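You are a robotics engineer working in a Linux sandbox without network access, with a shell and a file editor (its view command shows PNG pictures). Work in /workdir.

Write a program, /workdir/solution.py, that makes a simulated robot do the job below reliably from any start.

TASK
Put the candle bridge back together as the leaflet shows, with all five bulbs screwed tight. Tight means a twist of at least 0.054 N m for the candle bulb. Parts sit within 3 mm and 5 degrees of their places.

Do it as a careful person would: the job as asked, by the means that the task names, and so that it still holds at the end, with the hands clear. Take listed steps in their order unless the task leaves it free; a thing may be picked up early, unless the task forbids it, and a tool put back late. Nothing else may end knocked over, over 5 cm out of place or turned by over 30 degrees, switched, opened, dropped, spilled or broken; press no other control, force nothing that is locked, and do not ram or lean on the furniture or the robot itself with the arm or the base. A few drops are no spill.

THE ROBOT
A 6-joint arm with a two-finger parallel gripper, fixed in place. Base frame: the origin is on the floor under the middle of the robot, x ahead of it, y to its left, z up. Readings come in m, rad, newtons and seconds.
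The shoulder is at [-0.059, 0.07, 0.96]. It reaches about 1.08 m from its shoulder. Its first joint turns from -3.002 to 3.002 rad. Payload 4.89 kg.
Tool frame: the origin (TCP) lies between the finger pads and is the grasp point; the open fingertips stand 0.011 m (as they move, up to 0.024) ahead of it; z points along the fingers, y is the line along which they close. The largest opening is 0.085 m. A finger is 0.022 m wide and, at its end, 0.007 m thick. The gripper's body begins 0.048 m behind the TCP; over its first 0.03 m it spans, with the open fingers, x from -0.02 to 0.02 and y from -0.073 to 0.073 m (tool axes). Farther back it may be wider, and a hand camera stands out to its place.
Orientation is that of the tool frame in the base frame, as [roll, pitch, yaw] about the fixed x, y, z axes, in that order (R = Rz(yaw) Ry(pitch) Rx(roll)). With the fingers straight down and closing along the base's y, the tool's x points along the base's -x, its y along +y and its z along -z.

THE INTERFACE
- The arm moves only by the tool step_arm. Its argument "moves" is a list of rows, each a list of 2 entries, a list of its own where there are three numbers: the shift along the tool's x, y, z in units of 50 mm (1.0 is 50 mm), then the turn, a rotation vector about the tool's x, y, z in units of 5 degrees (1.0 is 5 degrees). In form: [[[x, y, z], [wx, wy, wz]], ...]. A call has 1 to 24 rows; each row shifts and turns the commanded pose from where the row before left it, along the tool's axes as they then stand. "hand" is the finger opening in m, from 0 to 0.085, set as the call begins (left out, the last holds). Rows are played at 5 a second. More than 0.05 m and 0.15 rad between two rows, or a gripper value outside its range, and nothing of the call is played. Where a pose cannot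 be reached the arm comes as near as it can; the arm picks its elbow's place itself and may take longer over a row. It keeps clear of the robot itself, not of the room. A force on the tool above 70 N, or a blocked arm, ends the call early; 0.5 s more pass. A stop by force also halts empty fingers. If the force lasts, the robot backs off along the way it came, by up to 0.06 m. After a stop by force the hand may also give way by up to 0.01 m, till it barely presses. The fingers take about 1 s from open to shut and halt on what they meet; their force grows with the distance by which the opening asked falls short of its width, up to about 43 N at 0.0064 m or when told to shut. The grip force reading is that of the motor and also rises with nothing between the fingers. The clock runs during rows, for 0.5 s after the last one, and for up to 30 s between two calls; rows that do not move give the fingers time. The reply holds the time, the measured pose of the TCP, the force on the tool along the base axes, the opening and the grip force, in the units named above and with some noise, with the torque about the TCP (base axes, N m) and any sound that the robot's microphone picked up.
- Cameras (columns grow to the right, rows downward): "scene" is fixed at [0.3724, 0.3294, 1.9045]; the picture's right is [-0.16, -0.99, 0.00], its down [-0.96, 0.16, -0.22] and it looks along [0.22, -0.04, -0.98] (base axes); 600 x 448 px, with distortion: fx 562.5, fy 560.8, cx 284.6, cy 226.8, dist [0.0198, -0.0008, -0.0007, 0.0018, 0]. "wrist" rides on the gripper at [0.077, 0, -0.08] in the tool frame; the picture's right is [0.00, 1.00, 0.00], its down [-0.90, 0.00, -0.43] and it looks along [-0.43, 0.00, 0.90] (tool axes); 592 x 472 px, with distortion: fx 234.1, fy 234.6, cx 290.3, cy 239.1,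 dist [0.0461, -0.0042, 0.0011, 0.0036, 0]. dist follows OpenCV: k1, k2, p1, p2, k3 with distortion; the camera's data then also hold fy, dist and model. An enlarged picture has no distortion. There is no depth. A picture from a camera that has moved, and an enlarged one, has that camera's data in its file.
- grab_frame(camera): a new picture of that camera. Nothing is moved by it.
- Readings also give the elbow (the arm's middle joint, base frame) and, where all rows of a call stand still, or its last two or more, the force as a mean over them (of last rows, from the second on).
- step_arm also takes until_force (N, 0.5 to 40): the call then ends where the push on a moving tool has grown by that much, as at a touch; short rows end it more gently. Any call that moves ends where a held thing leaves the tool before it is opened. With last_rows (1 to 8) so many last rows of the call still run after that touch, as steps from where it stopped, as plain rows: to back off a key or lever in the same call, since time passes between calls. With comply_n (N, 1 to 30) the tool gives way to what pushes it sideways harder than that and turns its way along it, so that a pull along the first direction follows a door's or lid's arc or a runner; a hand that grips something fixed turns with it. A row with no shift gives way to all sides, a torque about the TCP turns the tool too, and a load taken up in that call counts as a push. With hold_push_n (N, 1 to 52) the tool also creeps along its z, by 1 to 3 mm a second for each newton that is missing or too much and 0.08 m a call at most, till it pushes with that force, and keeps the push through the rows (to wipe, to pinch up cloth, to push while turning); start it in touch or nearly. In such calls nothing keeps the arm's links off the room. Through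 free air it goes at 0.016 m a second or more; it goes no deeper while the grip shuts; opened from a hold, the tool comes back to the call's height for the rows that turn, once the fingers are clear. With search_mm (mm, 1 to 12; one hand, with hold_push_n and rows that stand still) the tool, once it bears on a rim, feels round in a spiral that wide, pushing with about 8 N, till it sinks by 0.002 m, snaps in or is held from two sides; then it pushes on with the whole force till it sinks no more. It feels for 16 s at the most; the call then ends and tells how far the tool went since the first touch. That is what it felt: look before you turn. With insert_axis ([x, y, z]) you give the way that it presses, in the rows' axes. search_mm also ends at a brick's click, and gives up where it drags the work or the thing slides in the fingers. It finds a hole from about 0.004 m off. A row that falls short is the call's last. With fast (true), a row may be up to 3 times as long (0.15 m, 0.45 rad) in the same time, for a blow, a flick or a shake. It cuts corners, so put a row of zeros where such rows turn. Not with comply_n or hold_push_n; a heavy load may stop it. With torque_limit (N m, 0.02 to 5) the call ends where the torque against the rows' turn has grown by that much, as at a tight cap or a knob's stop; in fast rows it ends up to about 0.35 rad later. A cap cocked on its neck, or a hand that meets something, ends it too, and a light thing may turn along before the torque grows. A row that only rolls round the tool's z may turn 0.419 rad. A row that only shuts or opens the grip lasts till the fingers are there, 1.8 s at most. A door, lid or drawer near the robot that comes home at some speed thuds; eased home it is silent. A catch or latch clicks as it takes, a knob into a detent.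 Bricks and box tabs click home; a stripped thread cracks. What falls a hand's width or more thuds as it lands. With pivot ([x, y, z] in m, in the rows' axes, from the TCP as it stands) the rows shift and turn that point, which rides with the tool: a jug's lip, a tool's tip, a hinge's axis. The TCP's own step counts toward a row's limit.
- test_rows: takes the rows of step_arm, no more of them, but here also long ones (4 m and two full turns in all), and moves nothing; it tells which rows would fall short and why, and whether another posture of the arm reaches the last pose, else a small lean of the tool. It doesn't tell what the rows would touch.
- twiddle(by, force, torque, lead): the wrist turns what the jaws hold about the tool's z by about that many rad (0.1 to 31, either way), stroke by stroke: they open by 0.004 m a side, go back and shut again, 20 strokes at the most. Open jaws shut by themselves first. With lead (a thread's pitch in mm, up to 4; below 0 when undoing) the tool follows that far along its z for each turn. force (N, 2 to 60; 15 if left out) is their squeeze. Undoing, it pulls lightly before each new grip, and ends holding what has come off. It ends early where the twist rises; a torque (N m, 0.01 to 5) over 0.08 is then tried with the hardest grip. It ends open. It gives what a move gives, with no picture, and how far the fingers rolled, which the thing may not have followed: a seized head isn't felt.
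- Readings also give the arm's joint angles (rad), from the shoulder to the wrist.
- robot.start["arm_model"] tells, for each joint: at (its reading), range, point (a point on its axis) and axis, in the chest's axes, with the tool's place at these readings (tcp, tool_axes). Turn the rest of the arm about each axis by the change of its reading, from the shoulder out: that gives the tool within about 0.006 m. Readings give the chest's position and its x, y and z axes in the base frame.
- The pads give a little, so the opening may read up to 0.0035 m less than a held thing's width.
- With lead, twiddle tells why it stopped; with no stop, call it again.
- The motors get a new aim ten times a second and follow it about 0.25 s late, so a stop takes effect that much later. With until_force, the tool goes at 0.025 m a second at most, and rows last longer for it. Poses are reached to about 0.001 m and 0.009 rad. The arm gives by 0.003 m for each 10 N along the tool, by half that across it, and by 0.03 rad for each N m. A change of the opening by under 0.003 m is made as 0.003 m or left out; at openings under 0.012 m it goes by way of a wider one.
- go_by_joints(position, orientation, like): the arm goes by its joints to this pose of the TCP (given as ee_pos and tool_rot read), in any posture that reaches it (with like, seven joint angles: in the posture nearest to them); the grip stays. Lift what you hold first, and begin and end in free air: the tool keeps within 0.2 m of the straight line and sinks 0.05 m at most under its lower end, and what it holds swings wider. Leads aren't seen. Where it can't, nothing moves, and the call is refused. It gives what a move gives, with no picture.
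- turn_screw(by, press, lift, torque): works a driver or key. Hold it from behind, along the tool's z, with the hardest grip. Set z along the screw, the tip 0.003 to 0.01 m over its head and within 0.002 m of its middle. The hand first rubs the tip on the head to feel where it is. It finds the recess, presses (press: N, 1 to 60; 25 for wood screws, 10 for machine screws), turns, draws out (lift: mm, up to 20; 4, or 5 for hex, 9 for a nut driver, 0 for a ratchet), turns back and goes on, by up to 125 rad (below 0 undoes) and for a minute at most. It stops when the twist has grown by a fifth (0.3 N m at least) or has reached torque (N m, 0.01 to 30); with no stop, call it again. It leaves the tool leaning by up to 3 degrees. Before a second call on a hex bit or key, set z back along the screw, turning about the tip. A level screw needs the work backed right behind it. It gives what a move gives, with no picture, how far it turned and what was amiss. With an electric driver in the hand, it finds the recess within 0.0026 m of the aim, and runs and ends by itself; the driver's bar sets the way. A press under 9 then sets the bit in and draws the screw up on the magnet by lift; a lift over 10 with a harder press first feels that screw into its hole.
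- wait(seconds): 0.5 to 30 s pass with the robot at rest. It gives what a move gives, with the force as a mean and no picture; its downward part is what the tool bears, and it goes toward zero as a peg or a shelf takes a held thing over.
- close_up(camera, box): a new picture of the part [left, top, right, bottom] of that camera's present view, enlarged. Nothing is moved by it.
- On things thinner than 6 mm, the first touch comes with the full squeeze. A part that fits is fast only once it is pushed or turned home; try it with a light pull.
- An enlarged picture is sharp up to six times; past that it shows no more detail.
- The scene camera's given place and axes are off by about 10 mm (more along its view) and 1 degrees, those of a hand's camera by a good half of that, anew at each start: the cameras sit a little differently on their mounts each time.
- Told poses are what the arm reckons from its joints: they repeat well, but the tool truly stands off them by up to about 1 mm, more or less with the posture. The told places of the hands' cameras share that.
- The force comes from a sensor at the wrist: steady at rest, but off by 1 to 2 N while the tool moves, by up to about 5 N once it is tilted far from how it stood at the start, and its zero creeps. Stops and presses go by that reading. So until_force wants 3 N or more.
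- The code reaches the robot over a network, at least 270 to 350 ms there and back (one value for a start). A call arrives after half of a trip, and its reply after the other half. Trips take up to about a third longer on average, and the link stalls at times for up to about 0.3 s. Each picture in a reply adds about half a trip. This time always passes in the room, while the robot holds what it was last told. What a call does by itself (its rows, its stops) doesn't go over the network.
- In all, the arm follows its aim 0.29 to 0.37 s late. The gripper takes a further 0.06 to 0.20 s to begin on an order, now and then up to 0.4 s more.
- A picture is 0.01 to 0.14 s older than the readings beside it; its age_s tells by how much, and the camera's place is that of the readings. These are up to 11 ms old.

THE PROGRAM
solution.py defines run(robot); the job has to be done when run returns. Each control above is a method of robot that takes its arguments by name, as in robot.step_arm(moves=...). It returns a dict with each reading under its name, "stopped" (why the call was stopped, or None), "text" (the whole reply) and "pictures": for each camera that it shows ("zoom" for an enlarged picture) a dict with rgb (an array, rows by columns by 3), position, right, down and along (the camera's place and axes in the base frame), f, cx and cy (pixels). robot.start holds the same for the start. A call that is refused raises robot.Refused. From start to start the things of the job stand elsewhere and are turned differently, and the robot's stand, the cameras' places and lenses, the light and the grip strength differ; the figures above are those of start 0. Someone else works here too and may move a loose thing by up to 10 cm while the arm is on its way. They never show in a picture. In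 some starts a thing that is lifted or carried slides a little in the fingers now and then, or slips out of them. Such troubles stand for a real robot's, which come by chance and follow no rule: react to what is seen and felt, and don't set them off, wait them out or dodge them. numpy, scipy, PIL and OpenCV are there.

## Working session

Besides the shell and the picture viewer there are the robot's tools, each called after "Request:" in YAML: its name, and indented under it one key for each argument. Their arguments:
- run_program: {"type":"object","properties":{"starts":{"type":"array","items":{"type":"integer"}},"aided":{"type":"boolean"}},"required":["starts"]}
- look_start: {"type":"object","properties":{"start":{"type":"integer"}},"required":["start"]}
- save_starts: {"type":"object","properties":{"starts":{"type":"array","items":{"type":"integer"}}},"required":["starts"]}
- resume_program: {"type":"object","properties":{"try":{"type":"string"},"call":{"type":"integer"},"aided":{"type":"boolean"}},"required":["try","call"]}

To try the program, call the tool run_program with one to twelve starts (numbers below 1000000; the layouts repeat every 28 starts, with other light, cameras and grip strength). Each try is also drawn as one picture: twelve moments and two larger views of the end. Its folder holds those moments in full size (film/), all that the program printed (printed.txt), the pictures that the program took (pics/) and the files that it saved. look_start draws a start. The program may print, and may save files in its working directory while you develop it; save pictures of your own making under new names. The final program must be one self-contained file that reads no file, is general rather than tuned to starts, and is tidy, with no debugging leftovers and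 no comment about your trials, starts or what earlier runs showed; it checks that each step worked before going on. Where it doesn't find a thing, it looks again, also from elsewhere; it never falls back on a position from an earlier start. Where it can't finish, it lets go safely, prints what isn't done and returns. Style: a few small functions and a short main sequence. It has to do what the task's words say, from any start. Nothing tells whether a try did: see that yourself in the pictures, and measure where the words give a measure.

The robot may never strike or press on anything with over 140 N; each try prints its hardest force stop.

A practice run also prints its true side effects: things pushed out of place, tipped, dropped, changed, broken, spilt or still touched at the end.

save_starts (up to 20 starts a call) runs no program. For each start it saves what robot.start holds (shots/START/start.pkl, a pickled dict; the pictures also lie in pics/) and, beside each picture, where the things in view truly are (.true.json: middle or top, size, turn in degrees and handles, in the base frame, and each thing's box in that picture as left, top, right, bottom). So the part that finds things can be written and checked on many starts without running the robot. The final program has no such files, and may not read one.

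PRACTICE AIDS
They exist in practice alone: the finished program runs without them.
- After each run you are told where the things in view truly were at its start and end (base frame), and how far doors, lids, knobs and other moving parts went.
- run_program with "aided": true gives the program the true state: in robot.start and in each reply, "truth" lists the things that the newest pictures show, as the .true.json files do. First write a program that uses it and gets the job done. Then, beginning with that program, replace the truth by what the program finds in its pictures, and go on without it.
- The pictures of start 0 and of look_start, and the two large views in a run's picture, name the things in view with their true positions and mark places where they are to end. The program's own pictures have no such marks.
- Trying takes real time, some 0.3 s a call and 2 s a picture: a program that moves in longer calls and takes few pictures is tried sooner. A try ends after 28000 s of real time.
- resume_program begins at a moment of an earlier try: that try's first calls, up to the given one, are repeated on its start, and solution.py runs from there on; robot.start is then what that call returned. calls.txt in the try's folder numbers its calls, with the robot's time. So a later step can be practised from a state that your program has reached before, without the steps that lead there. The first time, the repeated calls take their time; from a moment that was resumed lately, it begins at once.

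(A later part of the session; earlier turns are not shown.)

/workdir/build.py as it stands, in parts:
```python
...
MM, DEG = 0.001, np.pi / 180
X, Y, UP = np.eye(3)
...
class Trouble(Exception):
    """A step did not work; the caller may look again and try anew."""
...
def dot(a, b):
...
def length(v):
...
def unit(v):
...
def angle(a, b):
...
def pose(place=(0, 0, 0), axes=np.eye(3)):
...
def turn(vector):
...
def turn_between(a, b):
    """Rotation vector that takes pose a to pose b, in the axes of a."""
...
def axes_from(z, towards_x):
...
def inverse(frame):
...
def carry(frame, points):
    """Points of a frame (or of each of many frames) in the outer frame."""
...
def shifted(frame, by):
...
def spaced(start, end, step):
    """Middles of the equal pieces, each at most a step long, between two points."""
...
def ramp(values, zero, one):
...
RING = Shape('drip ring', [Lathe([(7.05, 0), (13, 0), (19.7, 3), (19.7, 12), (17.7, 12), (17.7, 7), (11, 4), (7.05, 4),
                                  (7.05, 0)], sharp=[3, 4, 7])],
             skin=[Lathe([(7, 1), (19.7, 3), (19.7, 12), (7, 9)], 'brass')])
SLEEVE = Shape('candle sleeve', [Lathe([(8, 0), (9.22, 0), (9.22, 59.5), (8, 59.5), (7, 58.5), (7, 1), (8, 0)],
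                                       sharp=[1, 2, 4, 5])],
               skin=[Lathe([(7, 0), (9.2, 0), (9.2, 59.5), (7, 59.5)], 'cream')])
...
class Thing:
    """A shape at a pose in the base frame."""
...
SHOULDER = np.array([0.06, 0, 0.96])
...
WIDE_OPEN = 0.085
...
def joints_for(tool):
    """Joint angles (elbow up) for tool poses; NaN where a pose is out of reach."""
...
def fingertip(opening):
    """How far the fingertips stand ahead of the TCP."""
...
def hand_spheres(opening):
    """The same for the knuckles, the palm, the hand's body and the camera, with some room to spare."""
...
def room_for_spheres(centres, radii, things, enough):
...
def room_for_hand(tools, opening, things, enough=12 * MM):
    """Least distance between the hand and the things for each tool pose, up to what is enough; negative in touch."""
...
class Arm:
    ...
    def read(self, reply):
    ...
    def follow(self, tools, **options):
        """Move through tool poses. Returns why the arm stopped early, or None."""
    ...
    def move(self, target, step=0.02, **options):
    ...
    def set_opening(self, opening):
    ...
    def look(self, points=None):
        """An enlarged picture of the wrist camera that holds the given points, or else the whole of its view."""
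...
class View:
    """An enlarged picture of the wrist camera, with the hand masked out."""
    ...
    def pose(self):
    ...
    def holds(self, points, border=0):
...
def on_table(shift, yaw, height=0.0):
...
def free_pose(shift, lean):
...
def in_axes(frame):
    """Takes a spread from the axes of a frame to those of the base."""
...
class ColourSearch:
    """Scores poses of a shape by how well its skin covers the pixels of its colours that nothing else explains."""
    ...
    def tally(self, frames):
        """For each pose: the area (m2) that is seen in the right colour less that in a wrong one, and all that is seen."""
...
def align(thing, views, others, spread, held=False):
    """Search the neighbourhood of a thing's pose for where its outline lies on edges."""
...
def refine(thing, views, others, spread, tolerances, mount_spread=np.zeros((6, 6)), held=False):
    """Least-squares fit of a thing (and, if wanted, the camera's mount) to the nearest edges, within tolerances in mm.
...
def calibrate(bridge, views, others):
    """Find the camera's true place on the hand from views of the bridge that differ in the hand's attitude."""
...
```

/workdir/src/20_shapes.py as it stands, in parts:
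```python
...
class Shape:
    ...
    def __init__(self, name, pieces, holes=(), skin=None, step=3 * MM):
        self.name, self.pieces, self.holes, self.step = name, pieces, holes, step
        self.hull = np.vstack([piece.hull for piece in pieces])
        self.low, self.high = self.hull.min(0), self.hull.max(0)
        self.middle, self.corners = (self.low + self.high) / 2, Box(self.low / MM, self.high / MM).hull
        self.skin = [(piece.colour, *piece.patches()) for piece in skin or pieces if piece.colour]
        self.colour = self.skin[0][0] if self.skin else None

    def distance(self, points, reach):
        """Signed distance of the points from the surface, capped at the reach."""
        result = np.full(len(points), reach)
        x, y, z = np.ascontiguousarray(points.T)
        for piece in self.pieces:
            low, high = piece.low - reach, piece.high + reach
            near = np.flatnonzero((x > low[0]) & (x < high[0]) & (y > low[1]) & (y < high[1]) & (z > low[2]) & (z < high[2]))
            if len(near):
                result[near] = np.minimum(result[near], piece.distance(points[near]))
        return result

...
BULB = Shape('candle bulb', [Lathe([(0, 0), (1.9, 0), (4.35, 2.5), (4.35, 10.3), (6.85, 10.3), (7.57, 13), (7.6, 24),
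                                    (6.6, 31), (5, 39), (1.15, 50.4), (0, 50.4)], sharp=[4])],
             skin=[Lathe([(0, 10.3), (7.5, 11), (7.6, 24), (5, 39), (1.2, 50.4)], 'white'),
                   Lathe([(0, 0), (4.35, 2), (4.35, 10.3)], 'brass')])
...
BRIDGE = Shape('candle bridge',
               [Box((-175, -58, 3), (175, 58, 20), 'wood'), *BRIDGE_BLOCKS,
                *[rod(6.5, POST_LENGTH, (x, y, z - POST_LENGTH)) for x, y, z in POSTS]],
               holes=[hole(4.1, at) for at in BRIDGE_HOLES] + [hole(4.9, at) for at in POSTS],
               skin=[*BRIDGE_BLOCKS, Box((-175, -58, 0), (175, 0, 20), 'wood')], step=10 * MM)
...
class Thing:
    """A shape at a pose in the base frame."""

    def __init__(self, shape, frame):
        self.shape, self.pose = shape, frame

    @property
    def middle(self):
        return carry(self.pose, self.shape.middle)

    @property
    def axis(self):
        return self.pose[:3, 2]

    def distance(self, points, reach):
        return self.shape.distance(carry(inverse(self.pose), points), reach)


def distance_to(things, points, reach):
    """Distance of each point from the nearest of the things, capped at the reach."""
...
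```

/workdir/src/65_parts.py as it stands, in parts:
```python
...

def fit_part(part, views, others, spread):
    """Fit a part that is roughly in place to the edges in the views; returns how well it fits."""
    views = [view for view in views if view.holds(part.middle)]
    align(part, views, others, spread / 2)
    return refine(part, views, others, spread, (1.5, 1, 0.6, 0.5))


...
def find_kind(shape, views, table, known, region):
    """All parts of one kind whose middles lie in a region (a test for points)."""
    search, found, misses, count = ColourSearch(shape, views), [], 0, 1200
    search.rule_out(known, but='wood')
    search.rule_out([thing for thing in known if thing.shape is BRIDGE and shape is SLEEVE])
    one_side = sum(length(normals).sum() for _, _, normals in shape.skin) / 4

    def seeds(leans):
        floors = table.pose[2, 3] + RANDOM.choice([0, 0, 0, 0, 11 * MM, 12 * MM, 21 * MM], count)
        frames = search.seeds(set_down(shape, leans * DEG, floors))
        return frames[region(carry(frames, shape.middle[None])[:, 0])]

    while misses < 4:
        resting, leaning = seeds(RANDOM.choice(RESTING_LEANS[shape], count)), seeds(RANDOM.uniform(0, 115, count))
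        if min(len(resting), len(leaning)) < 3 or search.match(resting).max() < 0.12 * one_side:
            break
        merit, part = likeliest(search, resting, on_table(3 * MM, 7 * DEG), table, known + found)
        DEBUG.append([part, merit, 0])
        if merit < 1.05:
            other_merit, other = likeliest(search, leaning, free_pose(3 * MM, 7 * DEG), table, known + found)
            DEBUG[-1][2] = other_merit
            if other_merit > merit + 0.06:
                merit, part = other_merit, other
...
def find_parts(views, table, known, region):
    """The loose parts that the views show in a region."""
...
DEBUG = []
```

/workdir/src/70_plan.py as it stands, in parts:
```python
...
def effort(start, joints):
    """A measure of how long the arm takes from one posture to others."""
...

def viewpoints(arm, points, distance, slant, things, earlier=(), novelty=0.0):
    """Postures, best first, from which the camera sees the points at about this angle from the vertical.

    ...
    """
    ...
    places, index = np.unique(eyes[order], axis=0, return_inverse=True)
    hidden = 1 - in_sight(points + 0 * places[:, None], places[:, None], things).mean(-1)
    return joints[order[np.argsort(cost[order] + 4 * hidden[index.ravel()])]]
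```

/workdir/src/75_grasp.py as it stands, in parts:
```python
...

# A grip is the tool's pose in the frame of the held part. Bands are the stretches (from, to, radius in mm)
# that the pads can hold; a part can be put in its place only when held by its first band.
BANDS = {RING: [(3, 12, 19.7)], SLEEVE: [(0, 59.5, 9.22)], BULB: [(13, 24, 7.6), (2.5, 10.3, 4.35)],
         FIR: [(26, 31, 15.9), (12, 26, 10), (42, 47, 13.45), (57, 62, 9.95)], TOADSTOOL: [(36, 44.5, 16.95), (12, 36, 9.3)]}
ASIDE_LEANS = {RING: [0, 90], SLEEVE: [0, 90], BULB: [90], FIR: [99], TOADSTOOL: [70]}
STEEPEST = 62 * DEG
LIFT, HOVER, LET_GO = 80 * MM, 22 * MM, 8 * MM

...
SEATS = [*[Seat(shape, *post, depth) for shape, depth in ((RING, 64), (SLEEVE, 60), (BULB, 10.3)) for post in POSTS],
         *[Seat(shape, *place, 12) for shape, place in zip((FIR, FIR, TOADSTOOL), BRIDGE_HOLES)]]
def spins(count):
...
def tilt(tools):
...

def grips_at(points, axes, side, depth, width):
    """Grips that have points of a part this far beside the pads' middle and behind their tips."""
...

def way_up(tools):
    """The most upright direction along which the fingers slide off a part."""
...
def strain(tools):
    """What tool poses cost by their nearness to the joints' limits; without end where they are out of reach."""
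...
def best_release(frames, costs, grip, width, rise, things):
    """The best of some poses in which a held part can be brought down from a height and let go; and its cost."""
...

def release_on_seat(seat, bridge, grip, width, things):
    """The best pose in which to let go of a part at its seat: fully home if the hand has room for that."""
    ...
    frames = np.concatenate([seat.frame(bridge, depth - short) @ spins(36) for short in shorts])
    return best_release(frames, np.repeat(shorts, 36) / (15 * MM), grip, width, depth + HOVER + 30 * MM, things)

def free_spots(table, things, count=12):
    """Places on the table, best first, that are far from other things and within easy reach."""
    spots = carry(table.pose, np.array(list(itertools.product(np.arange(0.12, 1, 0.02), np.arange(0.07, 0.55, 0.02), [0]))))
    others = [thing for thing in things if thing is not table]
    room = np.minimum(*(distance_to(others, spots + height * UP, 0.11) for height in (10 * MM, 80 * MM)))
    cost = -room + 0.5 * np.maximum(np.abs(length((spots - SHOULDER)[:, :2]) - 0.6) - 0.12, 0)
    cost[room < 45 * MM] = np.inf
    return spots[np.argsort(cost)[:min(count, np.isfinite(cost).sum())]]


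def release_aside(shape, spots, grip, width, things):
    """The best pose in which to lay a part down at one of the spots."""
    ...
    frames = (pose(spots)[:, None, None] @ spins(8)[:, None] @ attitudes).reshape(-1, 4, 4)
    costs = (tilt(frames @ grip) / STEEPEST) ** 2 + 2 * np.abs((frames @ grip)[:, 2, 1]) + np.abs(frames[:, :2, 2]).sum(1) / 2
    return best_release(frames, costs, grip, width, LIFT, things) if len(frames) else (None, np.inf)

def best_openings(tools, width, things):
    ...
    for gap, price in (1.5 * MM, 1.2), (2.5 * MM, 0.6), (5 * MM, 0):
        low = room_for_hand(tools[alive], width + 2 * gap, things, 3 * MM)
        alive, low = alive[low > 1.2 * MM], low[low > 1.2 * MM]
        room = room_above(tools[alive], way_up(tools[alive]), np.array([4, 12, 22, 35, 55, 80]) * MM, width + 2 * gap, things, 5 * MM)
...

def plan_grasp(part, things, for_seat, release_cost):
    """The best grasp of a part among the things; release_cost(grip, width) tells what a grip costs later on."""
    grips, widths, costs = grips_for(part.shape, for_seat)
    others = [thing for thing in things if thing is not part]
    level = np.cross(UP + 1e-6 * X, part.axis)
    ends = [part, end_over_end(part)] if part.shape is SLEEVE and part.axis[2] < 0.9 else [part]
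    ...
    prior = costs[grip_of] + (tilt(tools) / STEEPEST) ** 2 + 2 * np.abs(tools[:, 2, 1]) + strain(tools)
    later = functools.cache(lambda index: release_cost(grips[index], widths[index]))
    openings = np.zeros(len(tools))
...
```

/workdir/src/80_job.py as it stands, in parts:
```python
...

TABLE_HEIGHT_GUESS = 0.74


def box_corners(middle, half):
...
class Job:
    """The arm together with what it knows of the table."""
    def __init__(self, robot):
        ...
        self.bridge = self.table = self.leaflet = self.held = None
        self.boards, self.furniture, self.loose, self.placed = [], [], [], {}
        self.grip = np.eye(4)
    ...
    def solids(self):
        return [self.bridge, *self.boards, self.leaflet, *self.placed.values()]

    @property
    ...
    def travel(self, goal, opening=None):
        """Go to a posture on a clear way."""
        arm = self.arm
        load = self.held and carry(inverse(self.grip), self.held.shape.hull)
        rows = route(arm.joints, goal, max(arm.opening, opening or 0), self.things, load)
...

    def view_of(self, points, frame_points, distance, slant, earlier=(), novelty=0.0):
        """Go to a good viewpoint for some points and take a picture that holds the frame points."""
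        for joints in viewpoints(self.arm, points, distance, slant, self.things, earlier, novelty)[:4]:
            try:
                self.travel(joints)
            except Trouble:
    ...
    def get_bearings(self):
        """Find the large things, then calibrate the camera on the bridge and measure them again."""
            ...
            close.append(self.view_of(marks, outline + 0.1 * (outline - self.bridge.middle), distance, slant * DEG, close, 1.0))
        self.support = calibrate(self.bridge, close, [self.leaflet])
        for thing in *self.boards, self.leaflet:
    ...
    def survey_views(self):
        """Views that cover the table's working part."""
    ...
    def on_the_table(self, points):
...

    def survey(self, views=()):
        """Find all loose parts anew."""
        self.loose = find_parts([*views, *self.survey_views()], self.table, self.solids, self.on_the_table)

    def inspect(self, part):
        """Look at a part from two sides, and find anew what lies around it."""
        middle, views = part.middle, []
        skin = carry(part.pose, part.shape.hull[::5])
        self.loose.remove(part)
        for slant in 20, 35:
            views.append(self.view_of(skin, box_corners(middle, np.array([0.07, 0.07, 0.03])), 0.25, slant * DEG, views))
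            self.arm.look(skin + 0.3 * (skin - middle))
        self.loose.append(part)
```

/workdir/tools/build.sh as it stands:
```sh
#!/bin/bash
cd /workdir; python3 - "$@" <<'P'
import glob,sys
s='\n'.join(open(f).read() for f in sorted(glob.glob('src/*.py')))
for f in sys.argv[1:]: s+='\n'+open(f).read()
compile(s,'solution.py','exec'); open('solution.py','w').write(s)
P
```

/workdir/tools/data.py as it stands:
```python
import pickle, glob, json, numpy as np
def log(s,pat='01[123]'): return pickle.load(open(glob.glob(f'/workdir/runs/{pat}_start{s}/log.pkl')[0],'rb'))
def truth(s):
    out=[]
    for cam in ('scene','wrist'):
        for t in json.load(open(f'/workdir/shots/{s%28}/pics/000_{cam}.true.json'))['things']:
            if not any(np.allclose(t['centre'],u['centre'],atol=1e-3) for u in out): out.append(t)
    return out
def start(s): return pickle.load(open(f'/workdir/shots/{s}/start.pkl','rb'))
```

View /tmp/a.png

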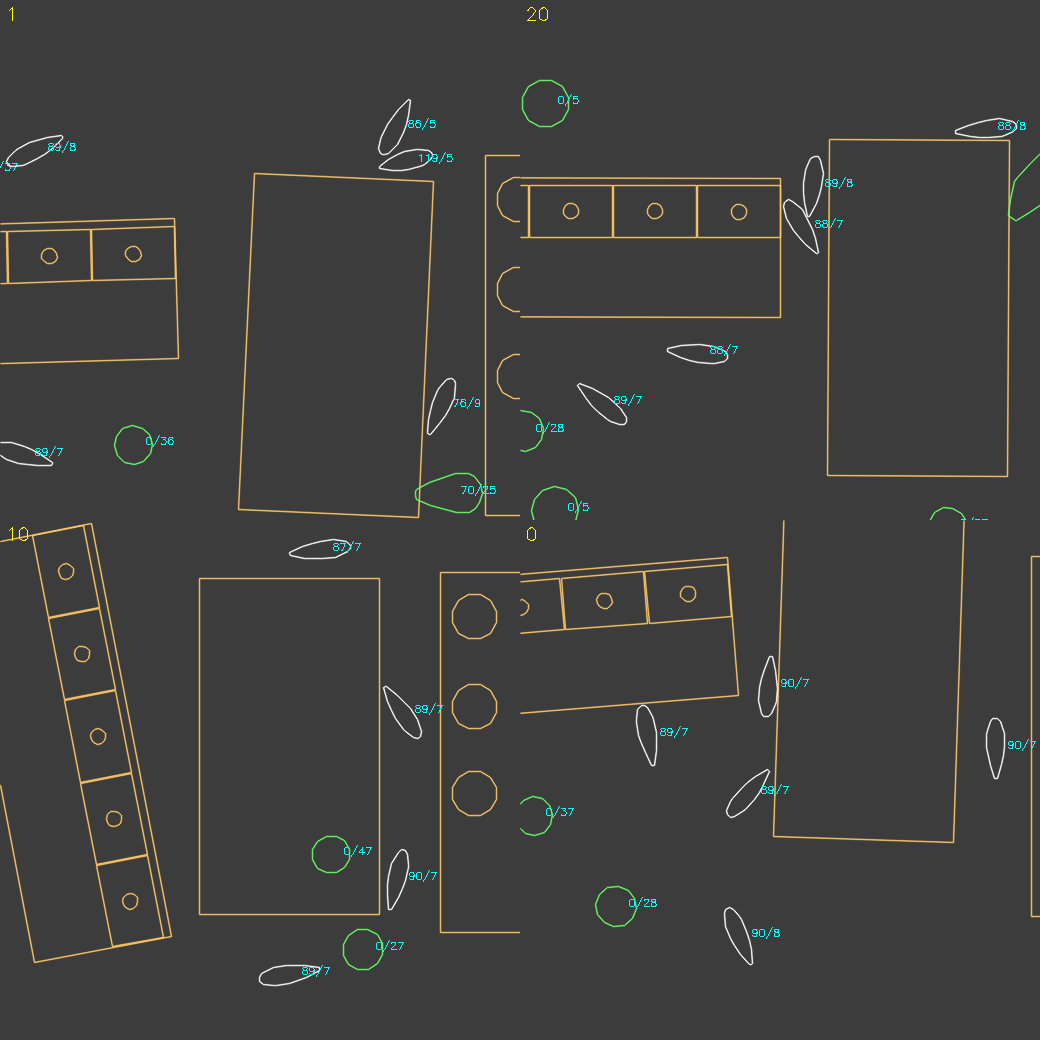

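```bash
cd /workdir && python3 - <<'E'
p='src/75_grasp.py'; s=open(p).read()
old=s[s.index('# A grip is'):s.index('ASIDE_LEANS =')]
s=s.replace(old,'''# A grip is the tool's pose in the frame of the held part.
''')
old=s[s.index('def grips_at('):s.index('def way_up(')]
new='''def grips_at(points, axes, side, depth, widths):
    """Grips that have points of a part this far beside the pads' middle and behind their tips."""
    on_pad = np.column_stack([side, 0 * side, fingertip(widths) - depth])
    return pose(points - np.einsum('nij,nj->ni', axes, on_pad), axes)


def outer_radii(shape, step):
    """Heights along a turned part, and its radius at each."""
    outline = np.vstack([spaced(a, b, step / 3) for a, b in shape.pieces[0].sides])
    radii = np.zeros(int(shape.high[2] / step) + 1)
    np.maximum.at(radii, np.int32(outline[:, 1] / step), outline[:, 0])
    return (np.arange(len(radii)) + 0.5) * step, radii


def crosswise_grips(shape, for_seat):
    """Grips across a part, with their widths and costs; for seating, only those on its widest stretch."""
    step = 0.5 * MM
    heights, radii = outer_radii(shape, step)
    widest = heights[radii > radii.max() - 0.1 * MM]
    stations = widest.mean() + np.arange(-9, 10) * (18 * MM if shape is SLEEVE else 6 * MM)
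    within = widest if for_seat else heights
    slant, station, side, depth = np.array(list(itertools.product(
        np.arange(-60, 61, 10) * DEG if for_seat else np.arange(-170, 181, 10) * DEG,
        stations[(stations > within[0]) & (stations < within[-1])],
        np.array([0, -4, 4, -7, 7]) * MM, np.array([2, 4, 6, 9, 14]) * MM))).T
    axes = turn(Y * (np.pi - slant)[:, None])
    along = heights - station[:, None]
    beside, behind = np.abs(side[:, None] + along * axes[:, 2, :1]), depth[:, None] - along * axes[:, 2, 2:]
    under_pad = (beside < 10 * MM) & (behind > 1 * MM) & (behind < 35 * MM)
    half = np.where(under_pad, radii, 0).max(1)
    touching = step * np.sum(under_pad & (radii > half[:, None] - 0.3 * MM), 1)
    off_pad = np.hypot(np.maximum(beside - 12 * MM, 0), np.maximum(-behind - 1 * MM, 0))
    wider = np.sqrt(np.maximum(radii ** 2 - off_pad ** 2, 0).max(1)) - half
    widths = 2 * (radii.max() - np.floor((radii.max() - half) / MM) * MM)
    grips = grips_at(station[:, None] * UP, axes, side, depth, widths)
    body = hand_spheres(2 * radii.max())
    clear = room_for_spheres(carry(grips, body[:, :3]), body[:, 3], [Thing(shape, pose())], 5 * MM) > 1 * MM
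    costs = (1.5 * ramp(touching, np.clip(np.ptp(widest), 5 * MM, 16 * MM), 0) + 0.03 * np.abs(side) / MM + 0.04 * (14 - depth / MM)
             + 0.015 * np.abs(station - max(widest.mean(), widest[-1] - 15 * MM)) / MM + 0.5 * wider / MM
             + for_seat * (slant / STEEPEST) ** 2)
    keep = clear & (wider < 0.8 * MM) & (touching >= (4 * MM if for_seat else 1 * MM)) & (half > 3.5 * MM)
    return grips[keep], widths[keep], costs[keep]


def lengthwise_grips(shape):
    """Grips from end to end of a slender part, with their widths and costs."""
    skew, roll, side, depth = np.array(list(itertools.product(
        np.arange(-16, 17, 4) * DEG, np.arange(-180, 180, 15) * DEG, np.arange(-8, 9, 2) * MM, np.array([3.5, 5.5]) * MM))).T
    span = shape.high[2]
    axes = turn(X * np.pi / 2) @ turn(UP * skew[:, None]) @ turn(Y * roll[:, None])
    across, down = (span / 2 * np.abs(axes[:, 2, k]) for k in (0, 2))
    widths = np.round(span * np.cos(skew) / MM) * MM
    costs = 0.5 + 0.1 * (np.abs(side) + across) / MM + 3 * np.abs(skew) + 0.2 * (5.5 - depth / MM)
    keep = np.abs(side) + across < 8.5 * MM
    return grips_at(span / 2 * UP, axes, side, depth + down, widths)[keep], widths[keep], costs[keep]


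@functools.cache
def grips_for(shape, for_seat):
    """Grips, their widths and their costs: those by which a part can be seated, or all by which it can be moved."""
    families = [crosswise_grips(shape, for_seat)] + ([] if for_seat or shape is RING else [lengthwise_grips(shape)])
    return [np.concatenate(column) for column in zip(*families)]


'''
s=s.replace(old,new)
s=s.replace("        low = room_for_hand(tools[alive], width + 2 * gap, things, 3 * MM)\n","        gap = min(gap, (WIDE_OPEN - width) / 2)\n        low = room_for_hand(tools[alive], width + 2 * gap, things, 3 * MM)\n")
open(p,'w').write(s)
E
cat > /tmp/t4.py <<'E'
exec(open('/workdir/tools/lib.py').read())
for s in ASIDE_LEANS:
    t=time.time(); print(s.name,len(grips_for(s,True)[0]),np.unique(grips_for(s,True)[1])*1e3,len(grips_for(s,False)[0]),np.unique(grips_for(s,False)[1])*1e3,time.time()-t)
E
python3 /tmp/t4.py; (timeout 500 python3 /tmp/t1.py [9,1,21] > /tmp/o1 &  timeout 500 python3 /tmp/t1.py [20,23,10] > /tmp/o2; wait); cat /tmp/o1 /tmp/o2 | sed 's/ up0//g; s/ [01]s//g; s/ riD[^|]*|//g; s/ slD[^|]*|//g'
```

```text
drip ring 325 [39.4] 1745 [39.4] 0.008760213851928711
candle sleeve 777 [18.44] 4812 [18.44 57.   58.   59.   60.  ] 0.023729324340820312
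candle bulb 650 [15.2] 9055 [ 9.2 11.2 13.2 15.2 48.  49.  50. ] 0.06323742866516113
fir tree 325 [31.8] 6950 [19.8 21.8 25.8 27.8 31.8 72.  73.  74.  75. ] 0.0947580337524414
toadstool 325 [33.9] 7071 [19.9 33.9 54.  55.  56. ] 0.04183363914489746
9 buD 1.1 t5/50 w15+5.0 up5 | buD 2.2 t39/50 w15+5.0 up5 | buD 2.3 t29/59 w15+5.0 up5 | buA 1.2 t10/99 w15+5.0 | buA 2.3 t10/99 w15+5.0 | trD 1.6 t6/59 w31+5.0 | trD 3.6 t41/59 w31+5.0 | toD 0.2 t19/20 w33+5.0
1 buD 1.8 t59/29 w15+5.0 up5 | buD 2.5 t39/50 w15+5.0 up5 | buA 2.9 t3/90 w15+2.5 5s | buA 4.9 t23/99 w15+2.5 4s | candle bulb FAIL 2s | trD 0.3 t9/9 w31+5.0 | trD 0.3 t10/9 w31+5.0 | toD 0.7 t30/40 w33+5.0
21 buD 2.1 t39/50 w15+5.0 up5 | buD 2.4 t39/49 w15+5.0 up5 | buA 1.1 t10/99 w15+5.0 | buA 1.3 t9/100 w15+5.0 | none | trD 0.5 t19/20 w31+5.0 up4 | trD 0.5 t10/9 w31+5.0 up4 | toD 0.4 t21/20 w33+5.0
20 buD 2.1 t38/50 w15+5.0 up5 | buD 3.2 t29/59 w15+5.0 up5 | buA 3.6 t1/89 w49+5.0 5s | candle bulb FAIL 3s | candle bulb FAIL 2s | trD 0.4 t10/9 w31+5.0 up4 | fir tree FAIL 2s | toD 0.3 t19/20 w33+5.0
23 buD 2.2 t39/50 w15+5.0 up5 | buD 2.3 t26/59 w15+5.0 up5 | buA 1.3 t1/89 w50+5.0 2s | buA 1.4 t0/89 w50+5.0 2s | buA 3.2 t0/89 w49+5.0 | trD 0.6 t20/20 w31+5.0 up4 | trD 0.8 t10/9 w31+5.0 | toD 0.2 t19/20 w33+5.0
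10 buD 2.1 t39/50 w15+5.0 up5 | buD 2.1 t39/50 w15+5.0 up5 | buA 1.1 t2/89 w50+5.0 4s | candle bulb FAIL 3s | candle bulb FAIL 2s | trD 0.3 t10/9 w31+5.0 up4 | trD 0.3 t9/9 w31+5.0 up4 | toD 0.2 t20/20 w33+5.0
```

```bash
cd /workdir && python3 - <<'E'
p='src/65_parts.py'; s=open(p).read()
import re
s=re.sub(r'\n *DEBUG[^\n]*','',s)
s=s.replace('''def fit_part(part, views, others, spread):
    """Fit a part that is roughly in place to the edges in the views; returns how well it fits."""
    views = [view for view in views if view.holds(part.middle)]
    align(part, views, others, spread / 2)
    return refine(part, views, others, spread, (1.5, 1, 0.6, 0.5))
''','''def fit_part(part, views, others, spread, held=False):
    """Fit a part that is roughly in place to the edges in the views, without spinning it; returns how well it fits."""
    views, across = [view for view in views if view.holds(part.middle)], part.pose[:3, 0]
    align(part, views, others, spread / 2, held)
    support = refine(part, views, others, spread, (1.5, 1, 0.6, 0.5), held=held)
    part.pose = pose(part.pose[:3, 3], axes_from(part.axis, across))
    return support


def plainly_gone(part, views):
    """Tells whether the views show other colours where a part should be."""
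    matched, seen = ColourSearch(part.shape, views).tally(part.pose[None])
    return matched[0] < -0.1 * part.shape.one_side and matched[0] < -0.3 * seen[0]
''')
s=s.replace("    one_side = sum(length(normals).sum() for _, _, normals in shape.skin) / 4\n","").replace("0.12 * one_side","0.12 * shape.one_side")
open(p,'w').write(s.rstrip()+'\n')
p='src/20_shapes.py'; s=open(p).read()
s=s.replace("        self.colour = self.skin[0][0] if self.skin else None\n","        self.colour = self.skin[0][0] if self.skin else None\n        self.one_side = sum(length(normals).sum() for _, _, normals in self.skin) / 4\n")
s=s.replace('''    def distance(self, points, reach):
        return self.shape.distance(carry(inverse(self.pose), points), reach)
''','''    @property
    def hull(self):
        return carry(self.pose, self.shape.hull)

    def distance(self, points, reach):
        return self.shape.distance(carry(inverse(self.pose), points), reach)


def without(things, *left_out):
    return [thing for thing in things if thing not in left_out]
''')
open(p,'w').write(s)

p='src/70_plan.py'; s=open(p).read()
s=s.replace("def viewpoints(arm, points, distance, slant, things, earlier=(), novelty=0.0):","def viewpoints(arm, points, distance, slant, things, screens, earlier=(), novelty=0.0):")
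s=s.replace("places[:, None], things).mean(-1)","places[:, None], screens).mean(-1)")
s=s.replace("sees the points at about this angle from the vertical.","sees the points past the screens at about this slant.")
open(p,'w').write(s)

p='src/75_grasp.py'; s=open(p).read()
s=s.replace('''def release_on_seat(seat, bridge, grip, width, things):''','''def turning(tools, start):
    """What it costs to turn the hand from one pose to others."""
    return 0.3 * np.sqrt(length(turn_between(start, tools)))


def release_on_seat(seat, bridge, grip, width, things, start):''')
s=s.replace('''    return best_release(frames, np.repeat(shorts, 36) / (15 * MM), grip, width, depth + HOVER + 30 * MM, things)''',
'''    costs = np.repeat(shorts, 36) / (15 * MM) + turning(frames @ grip, start)
    return best_release(frames, costs, grip, width, depth + RETREAT, things)''')
s=s.replace("LIFT, HOVER, LET_GO = 80 * MM, 22 * MM, 8 * MM","LIFT, HOVER, RETREAT, LET_GO = 80 * MM, 22 * MM, 55 * MM, 8 * MM")
s=s.replace("def release_aside(shape, spots, grip, width, things):","def release_aside(shape, spots, grip, width, things, start):")
s=s.replace('''    costs = (tilt(frames @ grip) / STEEPEST) ** 2 + 2 * np.abs((frames @ grip)[:, 2, 1]) + np.abs(frames[:, :2, 2]).sum(1) / 2
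    return best_release(frames, costs, grip, width, LIFT, things) if len(frames) else (None, np.inf)''',
'''    if not len(frames):
        return None, np.inf
    tools = frames @ grip
    costs = ((tilt(tools) / STEEPEST) ** 2 + 2 * np.abs(tools[:, 2, 1]) + turning(tools, start) / 2 + length(frames[:, :2, 2])
             + 0.3 * dot(frames[:, :3, 2], unit(frames[:, :3, 3] - SHOULDER)) + np.linspace(0, 0.3, len(frames)))
    return best_release(frames, costs, grip, width, LIFT, things)''')
s=s.replace('''def plan_grasp(part, things, for_seat, release_cost):
    """The best grasp of a part among the things; release_cost(grip, width) tells what a grip costs later on."""
    grips, widths, costs = grips_for(part.shape, for_seat)
    others = [thing for thing in things if thing is not part]
''','''def plan_grasp(part, others, for_seat, release_cost, failed):
    """The best grasp of a part, unlike the failed ones; release_cost(grip, width) tells what a grip costs later on."""
    grips, widths, costs = grips_for(part.shape, for_seat)
''')
s=s.replace('''    later = functools''','''    for tool in failed:
        if length(tool[:3, 3] - part.middle) < 60 * MM:
            prior += 2 * (np.abs(tools[:, :3, 1] @ tool[:3, 1]) > 0.9) + 2 * (tools[:, :3, 2] @ tool[:3, 2] > 0.99)
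    later = functools''')
s=s.replace("    cost[room < 45 * MM] = np.inf\n","    cost += 0.5 * np.maximum(0.14 - carry(inverse(table.pose), spots)[:, 1], 0)\n    cost[room < 45 * MM] = np.inf\n")
s=s.replace("    others = [thing for thing in things if thing is not table]\n    room = np.minimum(*(distance_to(others,","    room = np.minimum(*(distance_to(without(things, table),")
open(p,'w').write(s)

p='src/80_job.py'; s=open(p).read()
s=s[:s.index('    def survey(self')]
s=s.replace("self.boards, self.furniture, self.loose, self.placed = [], [], [], {}","self.boards, self.furniture, self.loose, self.filled, self.failed = [], [], [], [], []")
s=s.replace('''        return [self.bridge, *self.boards, self.leaflet, *self.placed.values()]
''','''        return [self.bridge, *self.boards, self.leaflet, *self.seated(self.bridge)]
''')
s=s.replace('''    @property
    def solids(self):''','''    def seated(self, bridge, but=None):
        return [Thing(seat.shape, seat.frame(bridge)) for seat in self.filled if seat != but]

    @property
    def solids(self):''')
s=s.replace("self.held.shape.hull)","self.held.hull)")
s=s.replace('''earlier=(), novelty=0.0):
        """Go to a good viewpoint for some points and take a picture that holds the frame points."""
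        for joints in viewpoints(self.arm, points, distance, slant, self.things, earlier, novelty)[:4]:
            try:
                self.travel(joints)''','''earlier=(), novelty=0.0, subject=None):
        """Go to a good viewpoint for some points (of a subject) and take a picture that holds the frame points."""
        for joints in viewpoints(self.arm, points, distance, slant, self.things, without(self.things, subject), earlier, novelty)[:4]:
            try:
                self.travel(joints, WIDE_OPEN)''')
s=s.replace("        self.support = calibrate(","        calibrate(")
s+='''    def survey(self, views=()):
        """Find all loose parts anew."""
        self.loose = find_parts([*views, *self.survey_views()], self.table, self.solids, self.on_the_table)

    def inspect(self, part):
        """Look at a part from two sides and find anew what lies around it; returns the part as it is now."""
        middle, views = part.middle, []
        for slant in 20, 35:
            frame_points = box_corners(middle, np.array([0.07, 0.07, 0.03]))
            views.append(self.view_of(part.hull[::5], frame_points, 0.25, slant * DEG, views, subject=part))
        for thing in self.bridge, *self.boards:
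            refine(thing, views, self.things, on_table(1 * MM, 0.2 * DEG), (2, 1, 0.7))

        def near(points):
            return self.on_the_table(points) & (length((points - middle)[..., :2]) < 70 * MM)

        before = [old for old in self.loose if near(old.middle)]
        rest = without(self.loose, *before)
        found = find_parts(views, self.table, self.solids + rest, near)
        hidden = [old for old in without(before, part) if not plainly_gone(old, views)
                  and all(length(new.middle - old.middle) > 20 * MM for new in found if new.shape is old.shape)]
        self.loose = rest + found + hidden
        NOTE('inspect', part, found, hidden)
        alike = [new for new in found if new.shape is part.shape]
        if not alike:
            raise Trouble(f'the {part.shape.name} is not where it was')
        return min(alike, key=lambda new: length(new.middle - middle))

    # ---- choosing what to take

    def grasp_for_seat(self, part, seat):
        others = without(self.things, part)
        return plan_grasp(part, others, True, lambda grip, width: release_on_seat(
            seat, self.bridge, grip, width, others, self.arm.tool)[1], self.failed)

    def grasp_to_move(self, part):
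        others, spots = without(self.things, part), free_spots(self.table, self.things)
        return plan_grasp(part, others, False, lambda grip, width: release_aside(
            part.shape, spots, grip, width, others, self.arm.tool)[1], self.failed)

    def crowding(self, part):
        """Grows as other things come near a part, and with the grasps that failed there."""
        room = distance_to(without(self.things, part, self.table), part.hull[part.hull[:, 2] > part.middle[2]], 40 * MM).min()
        return sum(length(tool[:3, 3] - part.middle) < 60 * MM for tool in self.failed) - room / (50 * MM)

    def easiest(self, seat):
        """The loose part that seems easiest to take for a seat."""
        if not any(part.shape is seat.shape for part in self.loose):
            self.survey()
        parts = sorted((part for part in self.loose if part.shape is seat.shape), key=self.crowding)
        if not parts:
            raise Trouble(f'no {seat.shape.name} was found')
        for plan in functools.partial(self.grasp_for_seat, seat=seat), self.grasp_to_move:
            for part in parts if len(parts) > 1 else ():
                if plan(part):
                    return part
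        return parts[0]

    # ---- handling

    def rise(self, height, way=UP):
        stopped = self.arm.move(shifted(self.arm.tool, height * way), 0.015)
        if stopped:
            raise Trouble(stopped)

    def pick(self, part, grasp):
        """Take a part and lift it clear."""
        arm, tool = self.arm, grasp.frame @ grasp.grip
        way = way_up(tool)
        self.travel(joints_for(shifted(tool, LIFT * way)), grasp.opening)
        seen = Thing(part.shape, grasp.frame)
        view = arm.look(seen.middle + 1.5 * (seen.hull - seen.middle))
        support = fit_part(seen, [view], without(self.things, part), on_table(2 * MM, 3 * DEG * length(part.axis[:2])))
        NOTE('pre', seen, support, (seen.middle - part.middle) / MM)
        if support < 0.4:
            raise Trouble(f'the {part.shape.name} is not where it was')
        tool = seen.pose @ grasp.grip
        self.failed.append(tool)
        line = shifted(tool, np.array([65, 45, 25, 12, 8, 5, 2.5, 0])[:, None] * MM * way)
        stopped = arm.follow(line, until_force=8)
        short = length(arm.tool[:3, 3] - tool[:3, 3])
        if short < 3 * MM:
            arm.set_opening(0)
        NOTE('grip', stopped, short / MM, arm.opening / MM, grasp.width / MM, arm.force)
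        if short >= 3 * MM or not -4.5 * MM < arm.opening - grasp.width < 2.5 * MM:
            arm.set_opening(grasp.opening)
            self.rise(LIFT - short, way)
            raise Trouble(f'the fingers did not get hold of the {part.shape.name}')
        self.loose.remove(part)
        self.held, self.grip = part.shape, inverse(seen.pose) @ arm.tool
        stopped = arm.follow(shifted(arm.tool, np.array([3, 7, 12, 25, 50, LIFT / MM])[:, None] * MM * way), until_force=15)
        if stopped:
            raise Trouble(stopped)
        self.failed.pop()

    def measure_grip(self):
        """See how the held part sits in the fingers."""
        arm, fits = self.arm, []
        part = Thing(self.held, arm.tool @ inverse(self.grip))
        view = arm.look(part.middle + 1.3 * (part.hull - part.middle))
        for scale in 1, 3:
            spread = np.diag(np.array([2 * MM, 0.3 * MM, 2 * MM, 1 * DEG, 4 * DEG, 1 * DEG]) * scale) @ in_axes(view.tool)
            seen = Thing(part.shape, part.pose)
            fits.append((fit_part(seen, [view], [], spread, held=True), seen))
            if fits[-1][0] > 0.7:
                break
        support, seen = max(fits, key=lambda fit: fit[0])
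        NOTE('held', seen, support, (seen.middle - part.middle) @ view.tool[:3, :3] / MM, angle(seen.axis, part.axis) / DEG)
        if support < 0.4:
            raise Trouble(f'the {part.shape.name} is not seen in the fingers')
        self.grip = inverse(seen.pose) @ view.tool

    def bridge_around(self, seat):
        """A picture of a seat, and the bridge as it seems to stand from the arm's present posture."""
        middle = seat.frame(self.bridge, min(seat.depth, 30) * MM)[:3, 3]
        view = self.arm.look(box_corners(middle, np.array([0.06, 0.06, 0.05])))
        bridge = Thing(BRIDGE, self.bridge.pose)
        screens = self.seated(bridge) + self.loose + ([Thing(self.held, view.tool @ inverse(self.grip))] if self.held else [])
        align(bridge, [view], screens, on_table(1 * MM, 0.2 * DEG))
        support = refine(bridge, [view], screens, free_pose(1 * MM, 0.15 * DEG), (1.5, 1, 0.6, 0.5))
        NOTE('bridge', bridge, support, (seat.frame(bridge, 0) - seat.frame(self.bridge, 0))[:3, 3] / MM)
        if support < 0.35:
            raise Trouble('the bridge is not where it was')
        return view, bridge

    def hover(self, seat):
        """Hold the part over its seat. Returns the bridge as seen from there, and the pose to bring the part to."""
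        arm, bridge = self.arm, self.bridge
        for round_ in range(4):
            frame, _ = release_on_seat(seat, bridge, self.grip, arm.opening, self.things, arm.tool)
            if frame is None:
                raise Trouble(f'the {seat.shape.name} cannot be seated as it is held')
            above = pose(seat.frame(bridge, -HOVER)[:3, 3], frame[:3, :3]) @ self.grip
            if round_ and length(turn_between(arm.tool, above)) < 6 * DEG:
                return bridge, frame
            self.travel(joints_for(above))
            self.measure_grip()
            _, bridge = self.bridge_around(seat)
        raise Trouble(f'the {seat.shape.name} keeps shifting in the fingers')

    def insert(self, seat):
        """Lower the held part onto or into its seat, feeling for the rim."""
        arm = self.arm
        for attempt in range(4):
            bridge, frame = self.hover(seat)
            entry = pose(seat.frame(bridge, 0)[:3, 3], frame[:3, :3]) @ self.grip
            down, depth = -bridge.axis, length(frame[:3, 3] - seat.frame(bridge, 0)[:3, 3])
            stopped = arm.follow(shifted(entry, np.array([-12, -7, -3])[:, None] * MM * down))
            err = (arm.tool[:3, 3] - entry[:3, 3]) / MM
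            sinks = np.concatenate([np.arange(-2, 3) * MM, np.linspace(4 * MM, depth, int(depth / (5 * MM)) + 2)])
            stopped = stopped or arm.follow(shifted(entry, sinks[:, None] * down), until_force=6)
            sunk = (arm.tool[:3, 3] - entry[:3, 3]) @ down
            NOTE('insert', err, stopped, sunk / MM, depth / MM, arm.force)
            self.check_hold()
            if sunk > 2.5 * MM:
                return
            self.rise(HOVER + sunk)
        raise Trouble(f'the {seat.shape.name} does not go in')

    def check_hold(self):
        if self.arm.opening < 3 * MM:
            raise Trouble(f'the {self.held.name} has slipped out')

    def let_go(self, rise):
        self.arm.set_opening(self.arm.opening + LET_GO)
        self.held = None
        self.rise(rise)

    def put_aside(self):
        """Lay the held part down at a free spot of the table."""
        arm, shape = self.arm, self.held
        frame, _ = release_aside(shape, free_spots(self.table, self.things), self.grip, arm.opening, self.things, arm.tool)
        if frame is None:
            raise Trouble(f'there is no place to lay the {shape.name} down')
        tool = frame @ self.grip
        self.travel(joints_for(shifted(tool, LIFT * UP)))
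        stopped = arm.follow(shifted(tool, np.array([55, 30, 15, 10, 7, 5, 3, 1.5, 0])[:, None] * MM * UP), until_force=5)
        NOTE('aside', stopped, (arm.tool - tool)[:3, 3] / MM, arm.force)
        self.check_hold()
        self.let_go(LIFT)
        self.loose.append(Thing(shape, frame))

    def sits(self, seat, sunk=None):
        """Tells whether a picture from here shows the part in its seat."""
        view, bridge = self.bridge_around(seat)
        part = Thing(seat.shape, seat.frame(bridge, sunk))
        spread = np.diag([0.4 * MM, 0.4 * MM, 3 * MM, 1.5 * DEG, 1.5 * DEG, 0])
        support = fit_part(part, [view], [bridge, *self.seated(bridge, seat), *self.loose], spread)
        off = part.pose[:3, 3] - seat.frame(bridge, sunk)[:3, 3]
        NOTE('sits', part, support, off / MM, angle(part.axis, bridge.axis) / DEG)
        return support > 0.45 and length(off) < 2.5 * MM and angle(part.axis, bridge.axis) < 4.5 * DEG

    def screw(self, seat):
        """Take the bulb that stands in its socket from above and turn it tight."""
        arm = self.arm
        tools = seat.frame(self.bridge, -SCREW_HEIGHT) @ spins(24) @ pose(axes=turn(np.pi * Y))
        tool = tools[np.argmin(strain(tools) + effort(arm.joints, np.nan_to_num(joints_for(tools))))]
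        self.travel(joints_for(shifted(tool, RETREAT * UP)), 30 * MM)
        self.sits(seat, 5 * MM)
        _, bridge = self.bridge_around(seat)
        tool[:3, 3] = seat.frame(bridge, -SCREW_HEIGHT)[:3, 3]
        stopped = arm.follow(shifted(tool, np.array([40, 25, 12, 4, 0])[:, None] * MM * UP), until_force=8)
        if stopped:
            raise Trouble(stopped)
        for _ in range(4):
            reply = arm.read(arm.robot.twiddle(by=25, force=15, torque=0.07, lead=1.8))
            NOTE('twiddle', reply['stopped'], reply['fingers rolled'], (arm.tool - tool)[:3, 3] / MM, reply['ft_torque'])
            if reply['stopped']:
                break
        arm.set_opening(30 * MM)
        self.rise(RETREAT)

    def work_on(self, seat):
        """Take one step towards filling a seat."""
        part = self.inspect(self.easiest(seat))
        grasp = self.grasp_for_seat(part, seat)
        if grasp:
            NOTE('plan', grasp)
            self.pick(part, grasp)
            self.insert(seat)
            self.let_go(seat.depth * MM + RETREAT)
            self.filled.append(seat)
            if seat.shape is BULB:
                self.screw(seat)
            self.sits(seat)
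            return
        grasp = self.grasp_to_move(part)
        if not grasp:
            self.loose.remove(part)
            raise Trouble(f'the {part.shape.name} cannot be grasped')
        NOTE('plan', grasp)
        self.pick(part, grasp)
        self.put_aside()

    def recover(self):
        """Get back to an empty hand in free air."""
        if self.held and self.arm.opening > 3 * MM:
            self.put_aside()
        self.held = None


def run(robot):
    job = Job(robot)
    job.survey(job.get_bearings()[3:])
    for seat in SEATS:
        for _ in range(4):
            try:
                job.work_on(seat)
            except Trouble as trouble:
                print(f'{seat}: {trouble}')
                job.recover()
            if seat in job.filled:
                break
'''
s=s.replace("TABLE_HEIGHT_GUESS = 0.74\n","TABLE_HEIGHT_GUESS = 0.74\nSCREW_HEIGHT = 32 * MM\n")
open(p,'w').write(s)
E
cat > exp/rec.py <<'E'


# ---- development recorder
import pickle, time, traceback
LOG = []; NOTES = []; CALLS = [0]; T0 = time.time()
np.set_printoptions(suppress=True, precision=2, linewidth=200)
_vi = View.__init__
def _init(self, camera, picture, tool, opening, distance):
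    _vi(self, camera, picture, tool, opening, distance)
    self.index = sum(1 for l in LOG if l[0] == 'view')
    LOG.append(('view', {k: v for k, v in picture.items() if k != 'rgb'}, tool, opening, snapshot(), distance))
View.__init__ = _init
JOB = [None]
def snapshot():
    j = JOB[0]
    if j is None or j.table is None: return None
    d = lambda t: (t.shape.name, t.pose.copy())
    return dict(mount=j.arm.camera.mount.copy(), grey=j.arm.camera.grey, fixed=[d(t) for t in [j.bridge, *j.boards, j.leaflet, *j.furniture, *j.seated(j.bridge)]], loose=[d(t) for t in j.loose],
                held=j.held and j.held.name, grip=j.grip.copy(), joints=j.arm.joints, filled=[SEATS.index(s) for s in j.filled], failed=list(j.failed), calls=CALLS[0])
def _plain(a):
    if isinstance(a, Thing): return (a.shape.name, a.pose.copy())
    if isinstance(a, Grasp): return dict(a._asdict())
    if isinstance(a, Seat): return str(a)
    if isinstance(a, list): return [_plain(b) for b in a]
    return a
def _text(a):
    if isinstance(a, Thing): return '<%s %s t%d>' % (a.shape.name.split()[-1], np.round(a.middle * 1e3).astype(int), angle(a.axis, UP) / DEG + .5)
    if isinstance(a, Grasp): return 'cost %.1f tilt %d/%d w %.1f+%.1f' % (a.cost, tilt(a.frame @ a.grip) / DEG + .5, tilt(a.grip) / DEG + .5, a.width * 1e3, (a.opening - a.width) * 500)
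    if isinstance(a, list): return '[' + ' '.join(_text(b) for b in a) + ']'
    if isinstance(a, float): return '%.2f' % a
    if isinstance(a, np.ndarray): return '(' + ' '.join('%.2f' % v for v in a.ravel()) + ')'
    if isinstance(a, str): return a.split('; the commanded')[0].replace('the force on the tool changed by as much as was asked', 'FORCE')[:160]
    return str(a)
def NOTE(tag, *args):
    n = sum(1 for l in LOG if l[0] == 'view') - 1
    LOG.append(('note', tag, n, [_plain(a) for a in args]))
    with open('notes.txt', 'a') as f: f.write('v%d c%d %s %s\n' % (n, CALLS[0], tag, ' '.join(_text(a) for a in args)))
_print = print
def print(*a, **k):
    NOTE('PRINT', ' '.join(str(b) for b in a)); _print(*a, **k)
class _Counted:
    def __init__(self, robot): self._r = robot
    def __getattr__(self, name):
        a = getattr(self._r, name)
        if name in ('start', 'Refused'): return a
        def call(**k):
            CALLS[0] += 1
            return a(**k)
        return call
_ji = Job.__init__
def _jinit(self, robot):
    _ji(self, robot); JOB[0] = self
Job.__init__ = _jinit
def dump():
    LOG.append(('end', snapshot())); pickle.dump(LOG, open('log.pkl', 'wb'))
def recorded(main):
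    def run(robot):
        try: main(_Counted(robot))
        except Exception: NOTE('CRASH', traceback.format_exc()); traceback.print_exc()
        dump(); _print('real %.0f cpu %.0f calls %d' % (time.time() - T0, time.process_time(), CALLS[0]))
    return run
run = recorded(run)
E
tools/build.sh exp/rec.py && python3 -c "import solution" && echo ok
```

```text
ok
```

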